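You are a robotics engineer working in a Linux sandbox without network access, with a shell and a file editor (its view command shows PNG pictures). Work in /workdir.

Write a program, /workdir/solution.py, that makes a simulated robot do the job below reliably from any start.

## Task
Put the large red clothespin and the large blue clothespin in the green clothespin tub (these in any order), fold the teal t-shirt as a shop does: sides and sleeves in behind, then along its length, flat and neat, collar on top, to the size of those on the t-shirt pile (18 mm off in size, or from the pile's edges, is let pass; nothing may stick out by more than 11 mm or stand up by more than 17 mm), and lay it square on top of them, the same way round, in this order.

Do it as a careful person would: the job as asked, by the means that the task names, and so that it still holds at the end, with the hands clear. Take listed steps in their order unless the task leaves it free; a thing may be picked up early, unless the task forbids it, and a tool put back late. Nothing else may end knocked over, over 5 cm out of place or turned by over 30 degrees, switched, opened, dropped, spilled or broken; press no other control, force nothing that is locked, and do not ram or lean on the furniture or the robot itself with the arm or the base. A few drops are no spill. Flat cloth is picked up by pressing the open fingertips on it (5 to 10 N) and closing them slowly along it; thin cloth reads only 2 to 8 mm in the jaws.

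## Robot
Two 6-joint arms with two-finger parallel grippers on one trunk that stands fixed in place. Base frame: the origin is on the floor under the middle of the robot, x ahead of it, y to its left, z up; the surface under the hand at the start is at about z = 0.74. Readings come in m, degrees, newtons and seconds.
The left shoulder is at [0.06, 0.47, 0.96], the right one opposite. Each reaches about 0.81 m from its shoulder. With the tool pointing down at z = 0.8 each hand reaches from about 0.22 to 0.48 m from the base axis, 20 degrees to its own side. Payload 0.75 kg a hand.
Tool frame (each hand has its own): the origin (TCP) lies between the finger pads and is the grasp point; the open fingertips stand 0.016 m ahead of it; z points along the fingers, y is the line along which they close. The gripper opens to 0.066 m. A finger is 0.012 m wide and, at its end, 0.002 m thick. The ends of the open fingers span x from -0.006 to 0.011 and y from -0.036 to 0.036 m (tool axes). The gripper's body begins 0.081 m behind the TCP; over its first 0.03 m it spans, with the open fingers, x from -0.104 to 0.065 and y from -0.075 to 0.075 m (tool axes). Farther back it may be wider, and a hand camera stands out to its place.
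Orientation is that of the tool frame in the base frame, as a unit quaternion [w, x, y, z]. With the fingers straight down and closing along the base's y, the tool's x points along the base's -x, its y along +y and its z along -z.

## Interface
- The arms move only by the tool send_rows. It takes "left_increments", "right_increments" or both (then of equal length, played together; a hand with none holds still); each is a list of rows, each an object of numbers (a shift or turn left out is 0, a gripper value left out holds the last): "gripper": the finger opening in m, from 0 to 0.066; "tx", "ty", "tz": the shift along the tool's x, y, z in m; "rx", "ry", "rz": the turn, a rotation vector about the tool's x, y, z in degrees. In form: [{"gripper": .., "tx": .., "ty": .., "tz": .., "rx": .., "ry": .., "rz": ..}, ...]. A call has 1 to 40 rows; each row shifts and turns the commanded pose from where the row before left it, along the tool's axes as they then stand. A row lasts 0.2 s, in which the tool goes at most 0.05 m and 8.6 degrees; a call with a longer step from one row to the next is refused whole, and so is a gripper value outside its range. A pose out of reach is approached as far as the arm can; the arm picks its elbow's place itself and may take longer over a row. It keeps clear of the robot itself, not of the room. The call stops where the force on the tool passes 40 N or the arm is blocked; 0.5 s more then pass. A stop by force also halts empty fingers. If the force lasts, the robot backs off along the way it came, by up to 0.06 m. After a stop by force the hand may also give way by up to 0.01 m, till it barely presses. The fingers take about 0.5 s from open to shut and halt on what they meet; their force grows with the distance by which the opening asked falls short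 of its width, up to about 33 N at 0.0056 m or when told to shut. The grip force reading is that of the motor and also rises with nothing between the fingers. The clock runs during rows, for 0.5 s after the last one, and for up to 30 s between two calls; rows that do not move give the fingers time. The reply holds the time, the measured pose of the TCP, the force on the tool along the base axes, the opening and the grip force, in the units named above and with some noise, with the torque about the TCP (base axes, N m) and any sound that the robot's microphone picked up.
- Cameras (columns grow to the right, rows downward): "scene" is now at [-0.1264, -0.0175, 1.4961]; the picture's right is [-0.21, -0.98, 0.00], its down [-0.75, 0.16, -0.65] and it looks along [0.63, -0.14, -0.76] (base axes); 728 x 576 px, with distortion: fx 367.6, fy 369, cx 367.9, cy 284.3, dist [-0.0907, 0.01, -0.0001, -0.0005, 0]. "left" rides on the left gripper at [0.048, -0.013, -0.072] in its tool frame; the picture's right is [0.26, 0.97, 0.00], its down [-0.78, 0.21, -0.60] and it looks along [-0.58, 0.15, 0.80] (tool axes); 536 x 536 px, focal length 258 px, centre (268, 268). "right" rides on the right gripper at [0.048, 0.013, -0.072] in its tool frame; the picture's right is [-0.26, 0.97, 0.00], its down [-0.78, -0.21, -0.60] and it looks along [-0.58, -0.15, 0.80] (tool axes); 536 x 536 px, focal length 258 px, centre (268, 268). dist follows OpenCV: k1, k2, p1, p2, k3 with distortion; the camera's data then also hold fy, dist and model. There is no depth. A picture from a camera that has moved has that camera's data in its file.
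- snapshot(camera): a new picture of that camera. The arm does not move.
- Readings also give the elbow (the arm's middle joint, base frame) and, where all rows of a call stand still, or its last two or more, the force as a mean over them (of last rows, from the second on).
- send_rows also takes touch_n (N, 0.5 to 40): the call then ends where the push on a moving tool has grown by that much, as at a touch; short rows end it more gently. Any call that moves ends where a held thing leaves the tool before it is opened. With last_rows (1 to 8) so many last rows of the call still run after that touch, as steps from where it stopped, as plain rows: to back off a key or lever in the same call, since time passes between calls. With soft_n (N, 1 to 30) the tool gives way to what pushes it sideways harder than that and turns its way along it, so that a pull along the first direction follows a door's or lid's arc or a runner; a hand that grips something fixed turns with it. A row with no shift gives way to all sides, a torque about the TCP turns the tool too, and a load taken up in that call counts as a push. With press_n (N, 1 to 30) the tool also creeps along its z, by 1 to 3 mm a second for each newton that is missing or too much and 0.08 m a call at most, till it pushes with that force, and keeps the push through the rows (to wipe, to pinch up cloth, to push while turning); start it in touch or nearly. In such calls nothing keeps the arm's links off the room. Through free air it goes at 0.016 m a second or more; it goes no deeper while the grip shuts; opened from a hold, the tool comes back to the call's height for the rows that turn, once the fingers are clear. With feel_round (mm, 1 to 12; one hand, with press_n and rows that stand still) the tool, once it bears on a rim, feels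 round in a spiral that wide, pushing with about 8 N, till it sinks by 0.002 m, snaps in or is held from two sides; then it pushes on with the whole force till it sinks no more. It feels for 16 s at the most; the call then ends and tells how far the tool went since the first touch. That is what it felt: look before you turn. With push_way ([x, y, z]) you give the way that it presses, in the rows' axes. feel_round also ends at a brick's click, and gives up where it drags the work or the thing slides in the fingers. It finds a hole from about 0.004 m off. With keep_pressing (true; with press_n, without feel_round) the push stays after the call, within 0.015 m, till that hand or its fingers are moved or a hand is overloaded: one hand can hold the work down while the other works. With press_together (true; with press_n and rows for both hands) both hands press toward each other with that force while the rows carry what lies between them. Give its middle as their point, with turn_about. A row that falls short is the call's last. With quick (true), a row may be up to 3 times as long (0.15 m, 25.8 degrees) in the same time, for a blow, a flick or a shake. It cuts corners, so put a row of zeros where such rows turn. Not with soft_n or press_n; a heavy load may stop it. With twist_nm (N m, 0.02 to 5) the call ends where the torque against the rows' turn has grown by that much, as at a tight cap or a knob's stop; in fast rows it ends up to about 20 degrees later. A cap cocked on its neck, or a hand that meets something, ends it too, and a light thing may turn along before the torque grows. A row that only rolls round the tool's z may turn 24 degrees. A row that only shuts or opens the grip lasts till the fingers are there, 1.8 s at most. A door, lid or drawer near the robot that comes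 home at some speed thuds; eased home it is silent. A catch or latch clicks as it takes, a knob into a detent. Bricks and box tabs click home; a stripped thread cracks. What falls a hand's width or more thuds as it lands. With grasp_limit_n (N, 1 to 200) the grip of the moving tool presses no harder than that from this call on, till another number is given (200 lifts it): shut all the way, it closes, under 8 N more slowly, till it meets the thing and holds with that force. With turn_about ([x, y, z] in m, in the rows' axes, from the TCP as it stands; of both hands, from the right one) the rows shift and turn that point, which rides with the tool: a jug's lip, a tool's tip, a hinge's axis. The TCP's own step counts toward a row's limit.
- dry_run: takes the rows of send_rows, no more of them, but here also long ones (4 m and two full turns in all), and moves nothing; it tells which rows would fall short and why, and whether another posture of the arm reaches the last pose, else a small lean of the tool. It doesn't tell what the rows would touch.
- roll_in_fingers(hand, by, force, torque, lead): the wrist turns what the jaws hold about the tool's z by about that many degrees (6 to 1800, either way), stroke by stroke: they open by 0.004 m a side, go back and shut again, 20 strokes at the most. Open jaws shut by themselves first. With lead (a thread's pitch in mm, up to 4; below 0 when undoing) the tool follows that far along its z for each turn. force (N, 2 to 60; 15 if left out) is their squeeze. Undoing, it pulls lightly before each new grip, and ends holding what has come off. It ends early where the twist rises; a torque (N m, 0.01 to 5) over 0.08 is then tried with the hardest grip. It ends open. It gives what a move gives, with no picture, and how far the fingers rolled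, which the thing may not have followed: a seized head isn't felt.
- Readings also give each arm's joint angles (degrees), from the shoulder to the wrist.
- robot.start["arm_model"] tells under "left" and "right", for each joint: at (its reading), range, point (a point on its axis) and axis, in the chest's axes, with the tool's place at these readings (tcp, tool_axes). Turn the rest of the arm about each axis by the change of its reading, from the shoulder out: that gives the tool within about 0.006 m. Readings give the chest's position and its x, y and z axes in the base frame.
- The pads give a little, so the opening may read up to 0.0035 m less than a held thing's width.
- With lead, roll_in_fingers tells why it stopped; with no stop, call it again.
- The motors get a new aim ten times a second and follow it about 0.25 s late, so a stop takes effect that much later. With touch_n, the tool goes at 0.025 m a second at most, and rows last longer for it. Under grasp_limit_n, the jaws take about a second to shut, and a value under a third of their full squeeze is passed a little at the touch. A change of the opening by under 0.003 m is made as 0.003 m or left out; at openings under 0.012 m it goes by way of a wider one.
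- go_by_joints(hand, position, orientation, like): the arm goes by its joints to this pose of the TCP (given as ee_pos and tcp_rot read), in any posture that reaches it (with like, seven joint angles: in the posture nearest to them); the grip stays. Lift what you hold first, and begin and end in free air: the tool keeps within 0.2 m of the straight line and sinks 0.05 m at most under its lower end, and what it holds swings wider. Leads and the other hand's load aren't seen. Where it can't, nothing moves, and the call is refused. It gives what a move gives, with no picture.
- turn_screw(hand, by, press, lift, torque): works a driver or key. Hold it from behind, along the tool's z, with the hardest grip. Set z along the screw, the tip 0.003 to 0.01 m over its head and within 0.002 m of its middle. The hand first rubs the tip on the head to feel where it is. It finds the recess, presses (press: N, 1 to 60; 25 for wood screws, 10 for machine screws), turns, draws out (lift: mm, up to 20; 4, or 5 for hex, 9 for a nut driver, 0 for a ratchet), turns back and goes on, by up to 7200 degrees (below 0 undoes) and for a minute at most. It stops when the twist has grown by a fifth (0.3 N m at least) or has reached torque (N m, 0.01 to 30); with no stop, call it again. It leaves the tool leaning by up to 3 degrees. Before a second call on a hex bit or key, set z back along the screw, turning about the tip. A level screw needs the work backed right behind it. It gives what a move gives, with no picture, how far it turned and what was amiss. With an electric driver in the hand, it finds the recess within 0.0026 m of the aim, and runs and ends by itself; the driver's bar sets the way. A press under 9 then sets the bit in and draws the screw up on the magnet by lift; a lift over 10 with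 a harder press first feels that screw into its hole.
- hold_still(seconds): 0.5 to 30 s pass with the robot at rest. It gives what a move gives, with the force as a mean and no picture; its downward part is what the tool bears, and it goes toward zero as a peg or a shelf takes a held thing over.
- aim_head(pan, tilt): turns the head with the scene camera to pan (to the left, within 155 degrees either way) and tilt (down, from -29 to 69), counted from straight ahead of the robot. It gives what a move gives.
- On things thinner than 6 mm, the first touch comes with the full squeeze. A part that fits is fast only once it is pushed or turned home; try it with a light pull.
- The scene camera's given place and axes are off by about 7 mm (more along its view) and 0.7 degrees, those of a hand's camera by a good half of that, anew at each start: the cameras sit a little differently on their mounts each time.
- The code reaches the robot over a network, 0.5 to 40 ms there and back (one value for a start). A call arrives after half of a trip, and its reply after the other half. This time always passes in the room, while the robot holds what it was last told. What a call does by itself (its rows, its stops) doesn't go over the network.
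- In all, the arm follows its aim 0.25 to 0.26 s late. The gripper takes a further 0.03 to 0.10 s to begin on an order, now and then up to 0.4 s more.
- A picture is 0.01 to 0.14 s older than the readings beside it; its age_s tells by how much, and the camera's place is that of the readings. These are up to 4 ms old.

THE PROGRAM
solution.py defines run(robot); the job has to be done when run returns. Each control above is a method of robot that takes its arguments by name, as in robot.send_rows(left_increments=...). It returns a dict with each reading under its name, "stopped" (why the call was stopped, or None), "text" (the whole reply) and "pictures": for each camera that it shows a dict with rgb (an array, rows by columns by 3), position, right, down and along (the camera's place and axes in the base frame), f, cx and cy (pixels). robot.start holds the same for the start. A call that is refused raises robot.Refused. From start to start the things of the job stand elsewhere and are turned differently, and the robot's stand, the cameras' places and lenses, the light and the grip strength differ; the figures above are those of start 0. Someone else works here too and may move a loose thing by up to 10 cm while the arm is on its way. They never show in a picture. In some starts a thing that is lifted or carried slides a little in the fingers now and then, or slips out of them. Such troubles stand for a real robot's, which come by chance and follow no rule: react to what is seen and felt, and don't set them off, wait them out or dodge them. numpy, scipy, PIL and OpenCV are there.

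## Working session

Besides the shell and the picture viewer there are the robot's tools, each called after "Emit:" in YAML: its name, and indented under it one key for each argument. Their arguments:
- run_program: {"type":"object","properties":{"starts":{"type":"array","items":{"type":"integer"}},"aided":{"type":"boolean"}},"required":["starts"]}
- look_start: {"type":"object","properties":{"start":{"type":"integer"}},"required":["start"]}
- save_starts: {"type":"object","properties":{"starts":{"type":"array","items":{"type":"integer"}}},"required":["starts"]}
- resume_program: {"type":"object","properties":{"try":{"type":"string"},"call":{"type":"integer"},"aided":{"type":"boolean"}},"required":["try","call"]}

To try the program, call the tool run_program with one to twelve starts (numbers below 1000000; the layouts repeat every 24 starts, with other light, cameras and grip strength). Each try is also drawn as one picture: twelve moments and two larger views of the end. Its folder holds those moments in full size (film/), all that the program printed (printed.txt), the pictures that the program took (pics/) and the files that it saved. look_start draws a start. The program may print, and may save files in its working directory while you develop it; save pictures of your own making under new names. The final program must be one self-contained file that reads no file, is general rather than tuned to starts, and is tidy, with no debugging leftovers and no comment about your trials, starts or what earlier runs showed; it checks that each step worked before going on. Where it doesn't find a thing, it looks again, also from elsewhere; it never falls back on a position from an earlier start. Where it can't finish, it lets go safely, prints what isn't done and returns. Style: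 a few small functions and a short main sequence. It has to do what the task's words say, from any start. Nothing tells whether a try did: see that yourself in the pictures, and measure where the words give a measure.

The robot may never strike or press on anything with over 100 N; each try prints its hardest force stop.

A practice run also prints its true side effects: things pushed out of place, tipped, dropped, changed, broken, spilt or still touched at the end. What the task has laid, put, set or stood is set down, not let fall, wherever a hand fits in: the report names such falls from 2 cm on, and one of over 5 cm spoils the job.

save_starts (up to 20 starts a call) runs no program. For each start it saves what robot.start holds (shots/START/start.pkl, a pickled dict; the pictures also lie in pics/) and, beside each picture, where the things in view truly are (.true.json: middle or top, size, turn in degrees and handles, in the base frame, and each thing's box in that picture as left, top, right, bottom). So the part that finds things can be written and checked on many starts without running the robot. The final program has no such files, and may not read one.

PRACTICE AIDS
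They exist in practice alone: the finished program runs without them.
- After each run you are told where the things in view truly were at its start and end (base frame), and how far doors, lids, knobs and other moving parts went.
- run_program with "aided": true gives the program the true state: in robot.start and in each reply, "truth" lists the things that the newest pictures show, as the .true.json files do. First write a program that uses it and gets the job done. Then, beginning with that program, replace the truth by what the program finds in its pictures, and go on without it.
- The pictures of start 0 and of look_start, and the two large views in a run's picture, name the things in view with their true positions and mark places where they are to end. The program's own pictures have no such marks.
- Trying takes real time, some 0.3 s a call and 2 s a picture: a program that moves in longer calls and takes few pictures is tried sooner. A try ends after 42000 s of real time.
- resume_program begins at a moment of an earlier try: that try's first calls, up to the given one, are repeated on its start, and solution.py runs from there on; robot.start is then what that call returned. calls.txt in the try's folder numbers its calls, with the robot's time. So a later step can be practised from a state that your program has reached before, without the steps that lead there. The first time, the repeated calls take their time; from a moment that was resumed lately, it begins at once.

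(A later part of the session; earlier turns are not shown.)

```bash
cd /workdir; cat src/b_sight.py; cat dev/x.py
```

```text
# ---------------------------------------------------------------- pictures

def white_of(rgb):
    least = rgb.min(2)
    return np.median(rgb[least >= np.percentile(least, 95)], axis=0).astype(np.float32)


def project(pic, points):
    rays = np.asarray(points, float) - pic['position']
    depth = np.maximum(rays @ pic['along'], 1e-3)
    x, y = rays @ pic['right'] / depth, rays @ pic['down'] / depth
    k1, k2, p1, p2, k3 = pic.get('dist', np.zeros(5))
    r2 = np.minimum(x * x + y * y, 4.0)
    gain = 1 + r2 * (k1 + r2 * (k2 + r2 * k3))
    x, y = x * gain + 2 * p1 * x * y + p2 * (r2 + 2 * x * x), y * gain + 2 * p2 * x * y + p1 * (r2 + 2 * y * y)
    return np.stack([pic['cx'] + pic['f'] * x, pic['cy'] + pic.get('fy', pic['f']) * y], -1)


def view_of(pic, points):
    """The white-balanced colours that the picture shows at a grid of points."""
    pixels = project(pic, points).astype(np.float32)
    return cv2.remap(pic['rgb'].astype(np.float32) / pic['white'], pixels[..., 0], pixels[..., 1], cv2.INTER_LINEAR)


def square(half, step):
    steps = np.arange(-half, half + 1) * step
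    return np.stack(np.meshgrid(steps, steps, [0.0], indexing='ij'), -1)[:, :, 0]


def signs(pic, points, colour):
    """1 where the points have this colour, -1 where they show the bare table and 0 where something else is seen."""
    low, high, least = COLOURS[colour]
    hue, sat, val = cv2.split(cv2.cvtColor(cv2.GaussianBlur(view_of(pic, points), (0, 0), 0.8), cv2.COLOR_RGB2HSV))
    coloured = ((hue - low) % 360 < high - low) & (sat > least) & (val > 0.08)
    return np.where(coloured, 1, -1 * ((val > 0.3) & (sat <= least))).astype(np.float32)


def table_edges(pic):
    """The x of the table's front edge and the y of its left edge."""
    view = view_of(pic, GRID + UP * TABLE)
    white = (view.min(2) > 0.6) & (view.min(2) > 0.8 * view.max(2))
    front = np.argmax(white[:, abs(GRID[0, :, 1] + 0.1) < 0.4].mean(1) > 0.3)
    left = np.flatnonzero(white[front + 10:front + 200].mean(0) > 0.3).max(initial=0)
    return GRID[front, 0, 0], GRID[0, left, 1]


def footprint(pic, colour, points):
    """The signs of a rigid thing's colour, with its gaps filled and its height taken out."""
    _, width, *heights = THINGS[colour]
    brush = cv2.getStructuringElement(cv2.MORPH_ELLIPSE, (2 * int(width / 4 / CELL) + 1,) * 2)
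    layers = [signs(pic, points + UP * z, colour) for z in heights]
    return np.minimum(*(np.where(cv2.morphologyEx(layer.clip(0), cv2.MORPH_CLOSE, brush), 1, layer) for layer in layers))


def beyond(cells, colour, yaw):
    """How far the cells lie outside a rigid thing that stands in their middle."""
    length, width = THINGS[colour][:2]
    return np.maximum(abs(cells @ unit(yaw)) - length / 2, abs(cells @ unit(yaw + 90)) - width / 2)


def locate(pic, colour, points, least=0.4):
    """Middle and yaw of the rigid thing of this colour, or None: a rectangle is fitted to what is seen of it."""
    seen = footprint(pic, colour, points)

    def fit(yaw):
        out = beyond(square(45, CELL), colour, yaw)
        inside, around = (np.float32(band / band.sum()) for band in (abs(out + 0.006) < 0.006, abs(out - 0.006) < 0.006))
        score = cv2.filter2D(seen, -1, inside - around) * (cv2.filter2D(seen.clip(0), -1, inside) > 0.15)
        return score.max() / 2, yaw, score.argmax()

    rough = max(map(fit, range(-90, 90, 12)))[1]
    score, yaw, cell = max(map(fit, range(rough - 8, rough + 9, 2)))
    return (points.reshape(-1, 3)[cell], yaw) if score > least else None


def in_tub(pic, tub, colour):
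    cells = square(50, CELL)
    return (signs(pic, at(tub[0], 0.756) + cells, colour)[beyond(cells, 'green', tub[1]) < -0.004] > 0).sum() > 50


def offset(scene, close, point, colour):
    """How far from its place in the scene picture a hand's camera finds what lies round this point."""
    wide, narrow = signs(scene, point + square(65, 0.001), colour), signs(close, point + square(40, 0.001), colour)
    weight = np.exp(-(square(40, 1) ** 2).sum(2) / 1250).astype(np.float32)
    score = cv2.matchTemplate(cv2.GaussianBlur(wide, (0, 0), 2), narrow * weight, cv2.TM_CCORR)
    score /= (abs(narrow) * weight).sum() + 1
    best = (score - 1e-4 * (square(25, 1) ** 2).sum(2)).argmax()
    return -square(25, 0.001).reshape(-1, 3)[best] * (score.flat[best] > 0.7)


def mount_error(pic, pose, opening):
    """How far a hand's camera sits from its given place, told from where it sees the open fingertips."""
    rgb = cv2.GaussianBlur(pic['rgb'].astype(np.float32), (0, 0), 1.0) / white_of(pic['rgb'])
    dark = ((rgb.max(2) < 0.36) & (np.ptp(rgb, axis=2) < 0.06)).astype(np.uint8)
    labels = cv2.connectedComponents(cv2.morphologyEx(dark, cv2.MORPH_OPEN, np.ones((3, 3))))[1]
    rows, columns = np.nonzero(np.isin(labels, labels[400][labels[400] > 0]))
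    if not len(rows):
        return np.zeros(3)
    terms, shifts = [], []
    for side in (-1, 1):
        end = pose[:3] + rot(pose).apply([0.0066, side * (opening / 2 + 0.0011), 0.016])
        pixel = project(pic, end)
        score = np.where(np.hypot(columns - pixel[0], rows - pixel[1]) < 35, -rows - side * 0.6 * columns, -1e4)
        apex = score > score.max() - 1.5
        terms += [[-pic['f'], 0, pixel[0] - pic['cx']], [0, -pic['f'], pixel[1] - pic['cy']]]
        shifts += list(([columns[apex].mean(), rows[apex].mean()] - pixel) * ((end - pic['position']) @ pic['along']))
    error, misfit = np.linalg.lstsq(terms, shifts, rcond=None)[:2]
    return error if misfit[0] < 0.16 else np.zeros(3)


def tips_aside(pic, middle, angle, opening):
    """How far along this angle from their given middle a camera sees the two dark stalks of open fingertips."""
    cells = square(60, 0.001)[38:103]
    light = np.minimum(view_of(pic, middle + cells[..., :1] * UP + cells[..., 1:2] * unit(angle)).max(2), 0.4)
    stalks = (np.minimum(light[:, :-10], light[:, 10:]) - light[:, 5:-5]).clip(0).sum(0, keepdims=True)
    stalks, gap = cv2.GaussianBlur(stalks, (0, 0), 2)[0], round(opening * 1000) + 2
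    score = stalks[:-gap] + stalks[gap:]
    return (score.argmax() - (len(score) - 1) / 2) / 1000


def horizon_tilt(pic):
    """By how many degrees the table's far edge seems to rise to the left, as a hand's camera sees it from low down."""
    def sharpness(tilt):
        axes = Rot.from_euler('x', tilt, degrees=True).apply(np.eye(3)[::-1])
        table = (signs(pic, pic['position'] + [1, 0, -0.1] + square(60, 0.004) @ axes, 'teal') < 0).mean(1)
        return (table[:-2] - table[2:]).max() - 0.002 * abs(tilt)

    return max(np.arange(-6, 6.5, 0.5), key=sharpness)


# ---------------------------------------------------------------- the shirt's outline

def cloth(pic, z=TABLE + 0.004, colour='teal', points=GRID):
    """The outline of the largest cloth of this colour, taken to lie at this height."""
    mask = (signs(pic, points + UP * z, colour) > 0).astype(np.uint8)
    line = max(cv2.findContours(mask, cv2.RETR_EXTERNAL, cv2.CHAIN_APPROX_NONE)[0], key=cv2.contourArea, default=[])
    need(len(line) > 100, f'the {colour} t-shirt is not seen')
    return points[line[:, 0, 1], line[:, 0, 0]]


def box(outline):
    """Middle and yaw of the rectangle round a folded shirt whose collar points away from the robot."""
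    middle, _, angle = cv2.minAreaRect(outline[:, :2].astype(np.float32))
    return at(middle, 0), near_angle(angle, 0, 90)


def area(outline):
    return cv2.contourArea(outline[:, :2].astype(np.float32))


def tip(outline, angle, depth=0.01):
    along = outline @ unit(angle)
    return outline[along > along.max() - depth].mean(0)


def inward(point, outline, by):
    way = outline.mean(0) - point
    return point + way / np.linalg.norm(way, axis=-1, keepdims=True) * by


def ends(outline, origin, angle, aside):
    """Where a line along this angle, so far to the left of the origin, enters and leaves the outline."""
    off = abs((outline - origin) @ unit(angle + 90) - aside)
    along = (outline[off < off.min() + 0.005] - origin) @ unit(angle)
    return along.min(), along.max()


def hem_angle(outline):
    """The direction from hem to collar and how badly the outline's end there fits an open hem."""
    tree = cKDTree(outline)
    shape = np.array([(0, v) for v in np.linspace(-1, 1, 11)] + [(u, v) for u in np.linspace(0.03, 0.15, 5) for v in (-1, 1)])

    def misfit(angle):
        u, v = unit(angle), unit(angle + 90)
        start = np.percentile(outline @ u, 5)
        across = outline[outline @ u < start + 0.1] @ v
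        origin = u * start + v * (across.max() + across.min()) / 2
        return tree.query(origin + shape[:, :1] * u + shape[:, 1:] * v * 0.168)[0].mean()

    angle = min(range(-270, 90, 3), key=misfit)
    return angle, misfit(angle)


def side_line(outline, angle, side, low=0.04, high=0.19):
    """The hem end and the direction of the shirt's left (1) or right (-1) edge, as seen from the hem."""
    limits = angle - 9, angle + 9
    for _ in range(3):
        u, v = outline @ unit(angle), outline @ unit(angle + 90)
        start = np.percentile(u, 6)
        band = (u > start + low) & (u < start + high)
        need(band.any(), 'the t-shirt has no straight edge')
        band &= side * (v - (v[band].max() + v[band].min()) / 2) > 0
        angle = np.clip(angle + np.degrees(np.polyfit(u[band], v[band], 1)[0]), *limits)
    return unit(angle) * np.percentile(outline @ unit(angle), 6) + unit(angle + 90) * np.median(outline[band] @ unit(angle + 90)), angle


def collar(outline, origin, angle):
    """The middle between the collar's two points, or None where they do not stand out."""
    u, v = unit(angle), unit(angle + 90)
    end = outline[(outline - origin) @ u > SHIRT_LENGTH - 0.045]
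    for aside in (0, -0.018, 0.018):
        sides = [end[abs((end - origin) @ v - aside - s * 0.055) < 0.03] for s in (1, -1)]
        if all(map(len, sides)):
            a, b = (tip(side, angle, 0.003) for side in sides)
            middle = (a + b) / 2
            notch = (middle - origin) @ u - ends(outline, origin, angle, (middle - origin) @ v)[1]
            if 0.085 < apart(a, b) < 0.13 and notch > 0.005 and abs((a - b) @ u) < 0.025:
                return middle


def front_rib(pic, neck, angle):
    """How much darker than the chest the arc is on which the collar's rib lies on the front."""
    arc = np.radians(np.linspace(-55, 55, 23))[:, None]
    radii = np.r_[np.linspace(-0.013, -0.003, 6), np.linspace(0.004, 0.018, 6)]

    def contrast(depth, aside):
        u, v = -(depth + radii) * np.cos(arc), aside + (0.064 + radii) * np.sin(arc)
        grey = view_of(pic, at(neck, TABLE + 0.005) + u[..., None] * unit(angle) + v[..., None] * unit(angle + 90))[..., 1]
        return np.median(1 - grey[:, :6].mean(1) / grey[:, 6:].mean(1))

    return max(contrast(depth, aside) for depth in np.arange(0.066, 0.086, 0.003) for aside in (-0.005, 0, 0.005))


def experiment():
    global attempt, leave_fold, edges, check_edges, drape, next_move, to_go, nip, take_middle, SHOULDER_BACK, put_tub_back, horizon_tilt, done
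    _edges, _leave, _attempt, _drape, _next, _to_go, _nip, _take, _hor, _done = edges, leave_fold, attempt, drape, next_move, to_go, nip, take_middle, horizon_tilt, done
    DEV.round = DEV.drape = -1; DEV.moves = 0
    SHOULDER_BACK = 0.003 if DEV.layout in (20, 22, 4, 7, 21, 12) else 0.018; log('VARIANT', SHOULDER_BACK)
    def edges(*a):
        e = _edges(*a); log('   edges', sys._getframe(1).f_code.co_name, (e * 1000).astype(int).tolist()); return e
    def packet(arms, pile, tag):
        o = cloth(arms.look('scene', tag), PILE_TOP + 0.014)
        e = _edges(o, pile[0], pile[1], (-0.1, -0.05, 0, 0.05, 0.085)); f = _edges(o, pile[0], pile[1] - 90, (-0.08, -0.055, 0, 0.055, 0.08))
        log('PACKET', tag, 'R', (e[:, 0] * 1000).astype(int), 'L', (e[:, 1] * 1000).astype(int), 'near', (f[:, 0] * 1000).astype(int), 'far', (f[:, 1] * 1000).astype(int))
    def hands(arms, tag):
        log('HANDS', tag, {h: [np.round(arms.aim[h], 4).tolist(), np.round(arms.pose(h), 4).tolist(), arms.width(h)] for h in HANDS})
    def to_go(arms, hand, *pile):
        r = _to_go(arms, hand, *pile); log('TOGO', hand, round(r * 1000)); return r
    def horizon_tilt(pic):
        r = _hor(pic); log('HORIZON', r); return r
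    def drape(arms, hang, pile):
        DEV.drape += 1
        if DEV.drape == 0: arms.look('scene', 'hang'); arms.look('left', 'hangL'); arms.look('right', 'hangR')
        _drape(arms, hang, pile); log('DRAPE', DEV.drape, brief(hang), brief(pile)); hands(arms, f'd{DEV.drape}')
    def leave_fold(arms):
        pile = sys._getframe(1).f_locals['pile']
        packet(arms, pile, 'pulled'); hands(arms, 'pulled'); _leave(arms); packet(arms, pile, 'end0')
    def check_edges(arms, *pile):
        packet(arms, pile, 'end1')
    def next_move(*a):
        DEV.moves += 1; need(DEV.moves < 8, 'move cap'); return _next(*a)
    def marks(arms):
        arms.look(); return np.array(DEV.truth['own_corners'] + [DEV.truth['neck']])
    def nip(arms, poses, opening, least, slant=0.0):
        if not slant: return _nip(arms, poses, opening, least)
        a = marks(arms); u = unit(STRIP_ANGLE); ys = [rot(p).apply([0, 1, 0]) for p in poses.values()]; ys = [y * np.sign(y @ u) for y in ys]
        try: _nip(arms, poses, opening, least, slant)
        finally: log('NIP pitch', np.degrees([y[2] for y in ys]).round(1), 'dir', [round(heading(y)) for y in ys], 'w', [arms.width(h) for h in HANDS], 'H2 H1 S1 S2 N', ((marks(arms) - a) @ u * 1000).astype(int))
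    def take_middle(arms, angle, middle):
        if DEV.layout in (0, 12, 23):
            hover(arms, across_middle(angle, middle, 2.5), BITE); tilt = horizon_tilt(arms.look('right')); v = unit(angle + 90)
            for pr, pl in ((4, 0), (-1, 3), (6.5, -3), (1.5, 6), (9, -6)):
                poses = across_middle(angle, middle, pr - tilt)
                poses['left'] = straddling('left', tips(poses['left']) + v * 0.004, angle, 38, pl, (1, 12, 3))
                poses = hover(arms, poses, BITE)
                with suppress(Miss): nip(arms, poses, BITE, 0, 0.65)
                arms.play(leg(pressed(poses, BITE, 0.009, 0.65), BITE, rows=4), leg(sunk(poses, BITE, -0.03)))
        _take(arms, angle, middle)
    def done(arms, what, tries, step, *args):
        return True if 'back' in what else _done(arms, what, 1 if step.__name__ == 'fold_onto_pile' else tries, step, *args)
```

View /tmp/m.png

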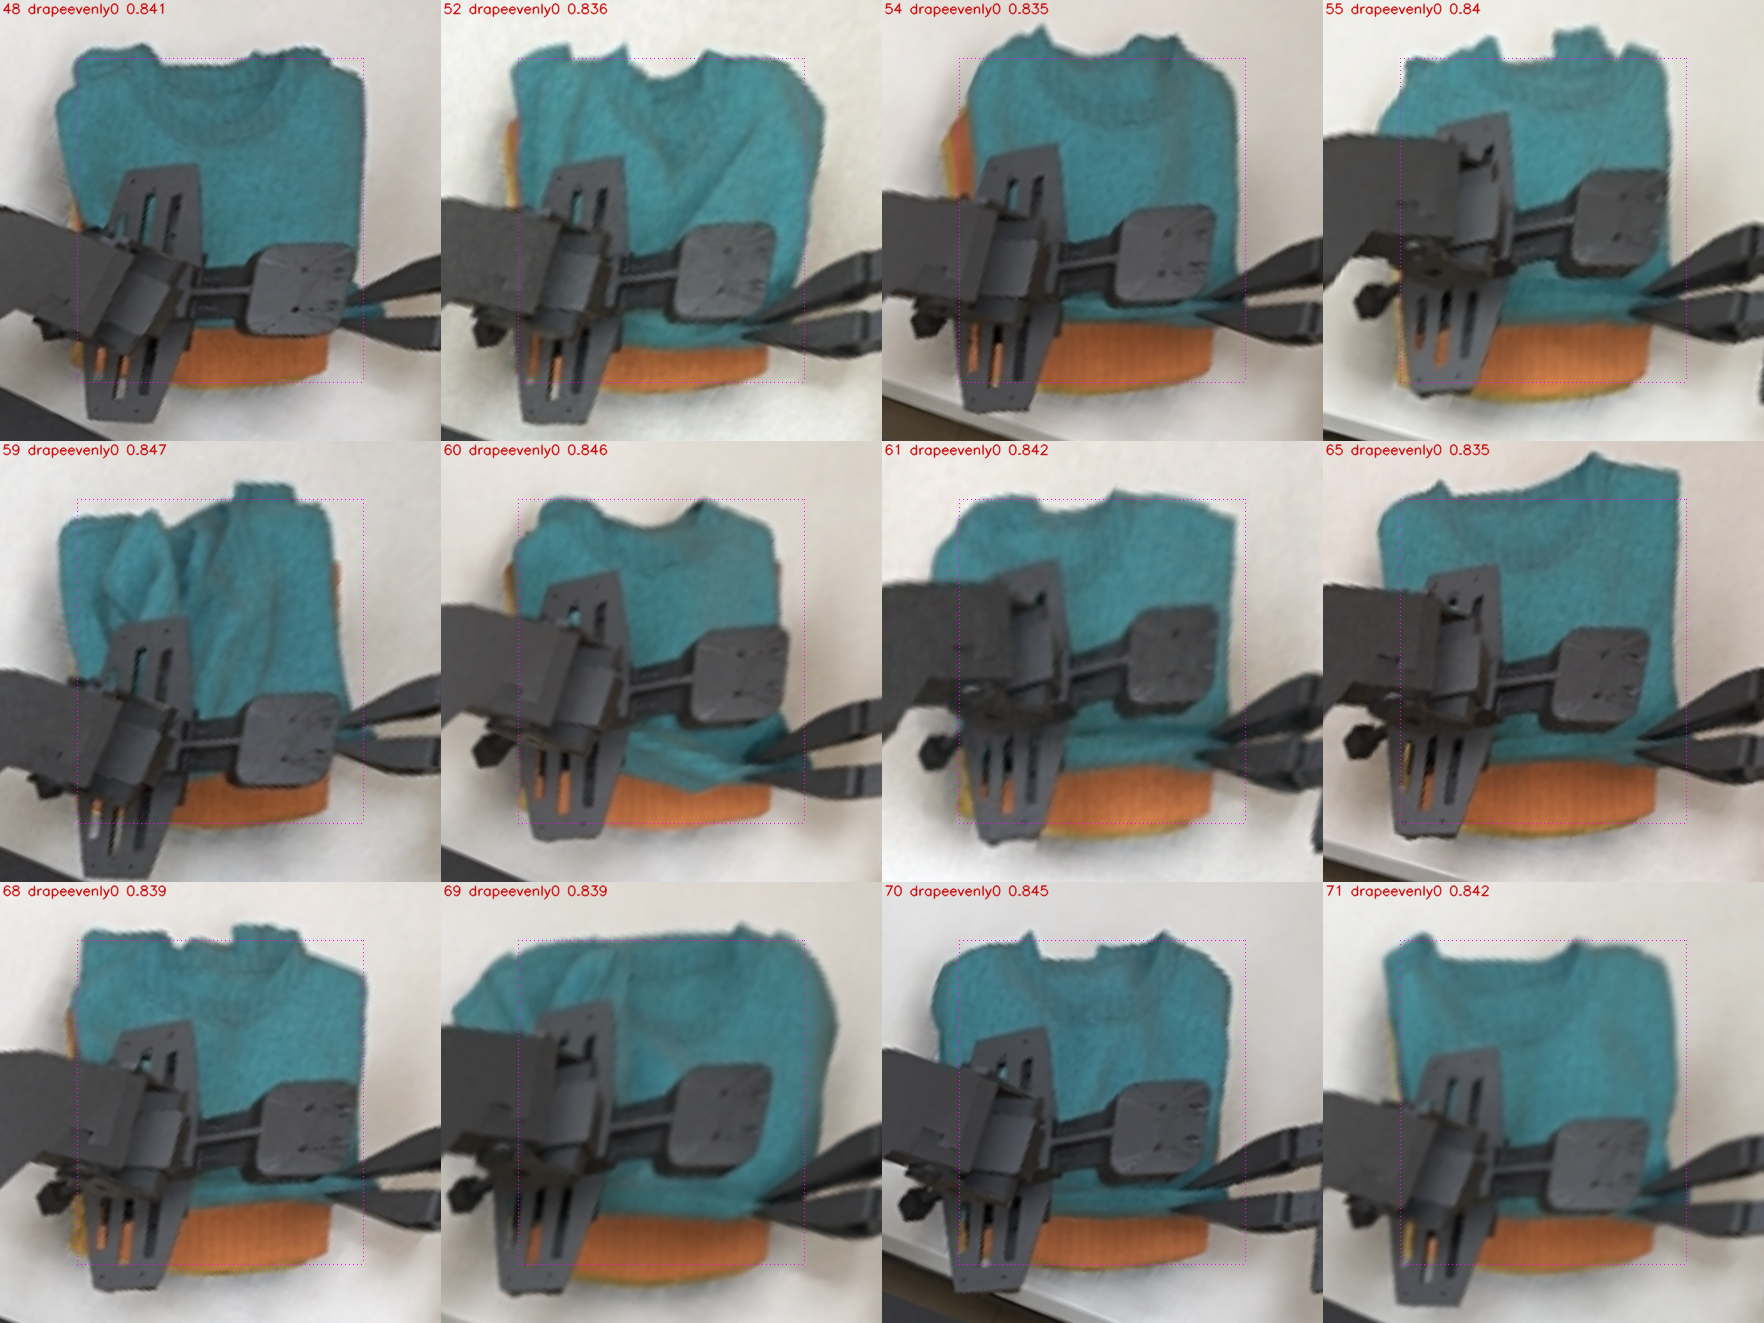

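```bash
cd /workdir; cat dev/hooks.py; cat dev/pk.py; cat dev/true.py; cat dev/S.py; cat dev/view.py; cat dev/b.sh
```

```text
# ================================================================ development hooks
import sys, time
LAYOUT = {(0.553, 0.215): 0, (0.531, 0.215): 1, (0.615, 0.159): 2, (0.46, 0.087): 3, (0.554, 0.218): 4, (0.544, 0.256): 5, (0.586, 0.096): 6, (0.534, 0.153): 7, (0.541, 0.194): 8, (0.449, 0.037): 9, (0.465, 0.265): 10, (0.522, 0.044): 11, (0.604, 0.17): 12, (0.545, 0.276): 13, (0.592, 0.271): 14, (0.564, 0.336): 15, (0.532, 0.129): 16, (0.576, 0.312): 17, (0.461, 0.0): 18, (0.631, 0.127): 19, (0.571, 0.119): 20, (0.639, 0.137): 21, (0.577, 0.123): 22, (0.463, 0.253): 23}
DEV = type('Dev', (), dict(n=0, t0=time.time(), truth=None, tags={}, arms=None, layout=None, pile={}))

def log(*a):
    with open('log.txt', 'a') as f: f.write(' '.join(str(np.round(x, 3)) if isinstance(x, (np.ndarray, float)) else str(x) for x in a) + '\n')

class Spy:
    def __init__(s, robot): s.robot, s.start, s.Refused = robot, robot.start, robot.Refused
    def __getattr__(s, name):
        def call(**kw):
            r = getattr(s.robot, name)(**kw); DEV.n += 1
            for t in r.get('truth', []):
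                if 'teal' in t['name']: DEV.truth = t
                if 'folded' in t['name']: DEV.pile[t['name'].split()[1]] = t
            if name == 'send_rows':
                A = DEV.arms; A.reading = r
                for h in HANDS:
                    if h + '_increments' in kw:
                        p = A.pose(h)
                        log(f"#{DEV.n} t={r['t']} r={time.time()-DEV.t0:.0f} {h[0]} {np.round(p[:3],3)} {np.round(p[3:]).astype(int)} err={np.round((p-A.aim[h])[:3]*1000).astype(int)} F={r[h+'_wrist_force']} w={A.width(h)}")
                x = ' | '.join(l for l in r['text'].split('\n') if not l.startswith(('left_', 'right_', 'chest', 'head', 'stops so far', 'left joints', 'right joints', 't:')))
                if x: log('   !!', x[:220])
            return r
        return call

_look, _init = Arms.look, Arms.__init__
def _new_init(s, robot):
    DEV.arms = s; _init(s, robot)
def _new_look(s, camera='scene', tag=None):
    pic = _look(s, camera)
    if tag is None:
        f = sys._getframe(1)
        while f.f_code.co_name in ('hover', 'pinch', 'wrapped', '<genexpr>'): f = f.f_back
        name = f.f_code.co_name.replace('_', '') + ('' if camera == 'scene' else camera[0].upper())
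        DEV.tags[name] = DEV.tags.get(name, -1) + 1; tag = f'{name}{DEV.tags[name]}'
    t = DEV.truth
    log(f"#{DEV.n} snap {camera} {tag}", *([f"own={t['own_corners']} neck={t['neck']} open={t['lies_open']} top={t['top_z']}", t.get('corners') if tag.startswith('end') else ''] if t and camera == 'scene' else []), pic['error'] if camera == 'scene' else '')
    if camera == 'scene' and DEV.pile and not tag.startswith(('find', 'overtub', 'layout', 'spread', 'take', 'foldsides')):
        log('   PILE', tag, {k: [b for a, b in v.items() if a not in ('name', 'box', 'size')] for k, v in DEV.pile.items()})
    np.savez_compressed(f'tag_{tag}.npz', **{k: np.array(v) for k, v in pic.items() if k in ('white', 'rgb', 'position', 'right', 'down', 'along', 'f', 'fy', 'cx', 'cy', 'dist')})
    return pic
Arms.look, Arms.__init__ = _new_look, _new_init

def brief(x):
    if isinstance(x, np.ndarray): return np.round(x, 3).tolist() if x.size < 7 else '[..]'
    if isinstance(x, (float, np.floating)): return round(float(x), 3)
    if isinstance(x, dict): return 'pic' if 'rgb' in x else {k: brief(v) for k, v in x.items()}
    if isinstance(x, (tuple, list)): return [brief(v) for v in x]
    if isinstance(x, Arms): return 'A'
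    if isinstance(x, Site): return 'S'
    if hasattr(x, '__name__'): return x.__name__
    return brief(vars(x)) if hasattr(x, '__dict__') else x

def trace(name, enter=True):
    f = globals()[name]
    def wrapped(*a, **k):
        if enter: log('>>', name, brief(a[1:]))
        try: r = f(*a, **k)
        except Miss as m:
            log('MISS', name, m); raise
        if r is not None or not enter: log('<<', name, brief(r))
        return r
    wrapped.__name__ = name; globals()[name] = wrapped

def start_tracing():
    for n in 'stow_pin carry_tub spread turn_over lay_by_hem draw_left lay_by_side fold_sides take_middle lay_on_pile push_pile put_down pinch pull_off put_pile_back'.split(): trace(n)
    for n in 'locate in_tub offset hem_angle fold_lines front_rib box strip_of table_edges tips_aside'.split(): trace(n, False)

_run = run
def run(robot):
    T = {t['name']: t for t in robot.start.get('truth', [])}
    if 'peg tub' in T: DEV.layout = LAYOUT.get(tuple(T['peg tub']['top'][:2]))
    if 'experiment' in globals(): experiment()
    start_tracing()
    _run(Spy(robot))
"""pk.py run starts tags: packets in the pile's frame (last seen pile pose before the lay)"""
import sys,re; sys.path.insert(0,'/workdir/dev')
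from view import *
import types
S=types.ModuleType('S'); exec(''.join(open(f'/workdir/src/{f}.py').read() for f in ('a_geometry','b_sight')),S.__dict__)
run=sys.argv[1]; starts=sys.argv[2].split(','); tags=sys.argv[3].split(','); res=float(os.environ.get('RES',0.0014)); half=int(0.165/res)
if starts==['all']: starts=sorted([d.split('start')[-1] for d in glob.glob(f'/workdir/runs/{run}_start*')],key=int)
ims=[]
for s in starts:
    d=f'/workdir/runs/{run}_start{s}'; log=open(d+'/log.txt').read()
    if '>> lay_on_pile' not in log: continue
    for t in tags:
        p=tagged(d,t); im=np.zeros((2*half+1,2*half+1,3),np.uint8)
        if p is not None:
            i=log.index(f'snap scene {t} '); c,yaw=eval(re.findall(r'<< box (.*)',log[:i])[-1]); m=re.search(r'top=(\S+)',log[i:log.index('\n',i)])
            g=S.square(half,res); pts=S.at(c,0.795)-g[...,:1]*S.unit(yaw)-g[...,1:2]*S.unit(yaw+90)
            im=np.clip(S.view_of(p,pts)*250,0,255).astype(np.uint8)[:,:,::-1].copy()
            a,b=int(0.122/res),int(0.1075/res)
            for y in (-a,a): im[half+y,half-b:half+b:4]=(255,0,255)
            for x in (-b,b): im[half-a:half+a:4,half+x]=(255,0,255)
            cv2.putText(im,f'{s} {t} {m and m[1]}',(2,13),0,0.45,(0,0,200),1,cv2.LINE_AA)
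        ims.append(im)
cols=int(os.environ.get('COLS',0)) or len(tags)
while len(ims)%cols: ims.append(np.zeros_like(ims[0]))
cv2.imwrite('/tmp/m.png',np.vstack([np.hstack(ims[k:k+cols]) for k in range(0,len(ims),cols)]))
"""true.py run tag..: the packet's true corners in the orange shirt's true frame"""
import sys,re,glob,numpy as np
run=sys.argv[1]
U=lambda a:np.array([np.cos(np.radians(a)),np.sin(np.radians(a))])
for tag in sys.argv[2:]:
  rows=[]
  for s in sorted([int(d.split('start')[-1]) for d in glob.glob(f'/workdir/runs/{run}_start*')]):
    L=open(f'/workdir/runs/{run}_start{s}/log.txt').read()
    m=re.search(rf'snap scene {tag} own=(\[\[.*?\]\]) neck=(\[.*?\]) open=\S+ top=(\S+) (\[\[.*?\]\])',L)
    if not m: continue
    P=eval(re.search(rf'PILE {tag} (.*)',L)[1]); c=np.array(P['orange'][0][:2]); a=P['orange'][1]+90
    F=lambda p:np.round((np.array(p)[...,:2]-c)@np.c_[U(a),U(a+90)]*1000).astype(int)
    b=eval(re.findall(r'<< box (.*)',L[:m.start()])[-1])
    k=F(eval(m[4])); k=k[np.argsort(np.arctan2(k[:,1],k[:,0]))]
    print(tag,s,'corners',k.tolist(),'hem',F(eval(m[1]))[:2].tolist(),'neck',F(eval(m[2])),'top',m[3],'| seen',F(b[0]),round(b[1]-a,1),'yellow',F(P['yellow'][0]) if 'yellow' in P else '')
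import sys,re,glob,os,types; sys.path.insert(0,'/workdir/dev')
from view import *
def source(d='src'):
    S=types.ModuleType('S'); exec(''.join(open(f'/workdir/{d}/{f}.py').read() for f in ('a_geometry','b_sight','c_arms','d_shirt')),S.__dict__); return S
S=source()
def starts(run): return sorted([int(d.split('start')[-1]) for d in glob.glob(f'/workdir/runs/{run}_start*')])
def logs(*runs):
    for run in runs:
        for s in starts(run):
            d=f'/workdir/runs/{run}_start{s}'
            if os.path.exists(d+'/log.txt'): yield run,s,d,open(d+'/log.txt').read()
def sheet(ims,cols,name='/tmp/m.png'):
    ims=list(ims)
    while len(ims)%cols: ims.append(np.zeros_like(ims[0]))
    cv2.imwrite(name,np.vstack([np.hstack(ims[k:k+cols]) for k in range(0,len(ims),cols)]))
"""view.py run starts tags [x0 x1 y0 y1 res z]: top views of tagged pictures, one row a start"""
import sys, glob, os; sys.path.insert(0,'/workdir/dev')
from cam import *
def tagged(d,t):
    f=f'{d}/tag_{t}.npz'
    if not os.path.exists(f): return None
    return {k:(v if v.ndim else float(v)) for k,v in np.load(f).items()}
def panel(d,t,box):
    x0,x1,y0,y1,res,z=box; raw=t.startswith('@'); p=tagged(d,t.lstrip('@'))
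    H,W=len(np.arange(x1,x0,-res)),len(np.arange(y1,y0,-res))
    if p is None: return np.zeros((H,W,3),np.uint8)
    if raw:
        im=p['rgb']
        if im.shape[1]>600: im=im[20:450,150:650]
        im=cv2.resize(im,(W,H),interpolation=cv2.INTER_AREA)
    else:
        im=ortho(p,z,x0,x1,y0,y1,res)
        for x in np.arange(-1,1.01,0.1):
            r=int(round((x1-x)/res)); c=int(round((y1-x)/res))
            if 0<=r<H: im[r,::6]=(255,0,255)
            if 0<=c<W: im[::6,c]=(255,0,255)
    im=im.copy(); cv2.putText(im,d.split('start')[-1]+' '+t,(3,13),0,0.45,(0,0,0),1,cv2.LINE_AA)
    return im[:,:,::-1]
if __name__=='__main__':
    run=sys.argv[1]; starts=sys.argv[2].split(','); tags=sys.argv[3].split(',')
    box=[0.2,0.8,-0.33,0.33,0.0025,0.745]; cols=int(os.environ.get('COLS',0))
    for k,v in enumerate(sys.argv[4:]): box[k]=float(v)
    if starts==['all']: starts=sorted([d.split('start')[-1] for d in glob.glob(f'/workdir/runs/{run}_start*')],key=int)
    ims=[panel(f'/workdir/runs/{run}_start{s}',t,box) for s in starts for t in tags]
    cols=cols or len(tags)
    while len(ims)%cols: ims.append(np.zeros_like(ims[0]))
    cv2.imwrite('/tmp/m.png',np.vstack([np.hstack(ims[k:k+cols]) for k in range(0,len(ims),cols)]))
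#!/bin/sh
cd /workdir && python3 dev/mk.py src/a_geometry.py src/b_sight.py src/c_arms.py src/d_shirt.py dev/hooks.py "$@" && python3 -c "import solution"
```

```bash
cd /workdir; ls runs/031_start59/tag_*; COLS=4 python3 dev/view.py 031 59,71,48 foldontopile0,@hang,@hangL,@hangR 0.22 0.7 -0.15 0.42 0.0012
```

```text
runs/031_start59/tag_drapeevenly0.npz
runs/031_start59/tag_drapeevenly1.npz
runs/031_start59/tag_drapeevenly2.npz
runs/031_start59/tag_end0.npz
runs/031_start59/tag_end1.npz
runs/031_start59/tag_find0.npz
runs/031_start59/tag_find1.npz
runs/031_start59/tag_find2.npz
runs/031_start59/tag_find3.npz
runs/031_start59/tag_find4.npz
runs/031_start59/tag_find5.npz
runs/031_start59/tag_find6.npz
runs/031_start59/tag_foldontopile0.npz
runs/031_start59/tag_foldsides0.npz
runs/031_start59/tag_hang.npz
runs/031_start59/tag_hangL.npz
runs/031_start59/tag_hangR.npz
runs/031_start59/tag_init0.npz
runs/031_start59/tag_laybyhemL0.npz
runs/031_start59/tag_laybyhemR0.npz
runs/031_start59/tag_laybysideL0.npz
runs/031_start59/tag_laybysideR0.npz
runs/031_start59/tag_layout0.npz
runs/031_start59/tag_layout1.npz
runs/031_start59/tag_layout2.npz
runs/031_start59/tag_layout3.npz
runs/031_start59/tag_marks0.npz
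runs/031_start59/tag_marks1.npz
runs/031_start59/tag_overtub0.npz
runs/031_start59/tag_overtub1.npz
runs/031_start59/tag_overtub2.npz
runs/031_start59/tag_pulled.npz
runs/031_start59/tag_seepile0.npz
runs/031_start59/tag_seepile1.npz
runs/031_start59/tag_seepile2.npz
runs/031_start59/tag_seepile3.npz
runs/031_start59/tag_spreadL0.npz
runs/031_start59/tag_stowpinL0.npz
runs/031_start59/tag_stowpinL1.npz
runs/031_start59/tag_takefarfoldL0.npz
runs/031_start59/tag_takefarfoldR0.npz
runs/031_start59/tag_takemiddleL0.npz
runs/031_start59/tag_takemiddleR0.npz
runs/031_start59/tag_takepinL0.npz
runs/031_start59/tag_takepinL1.npz
runs/031_start59/tag_takepinL2.npz
runs/031_start59/tag_takepinL3.npz
runs/031_start59/tag_taketrailing0.npz
runs/031_start59/tag_taketrailingR0.npz
runs/031_start59/tag_togoL0.npz
runs/031_start59/tag_togoL1.npz
runs/031_start59/tag_togoR0.npz
runs/031_start59/tag_togoR1.npz
```

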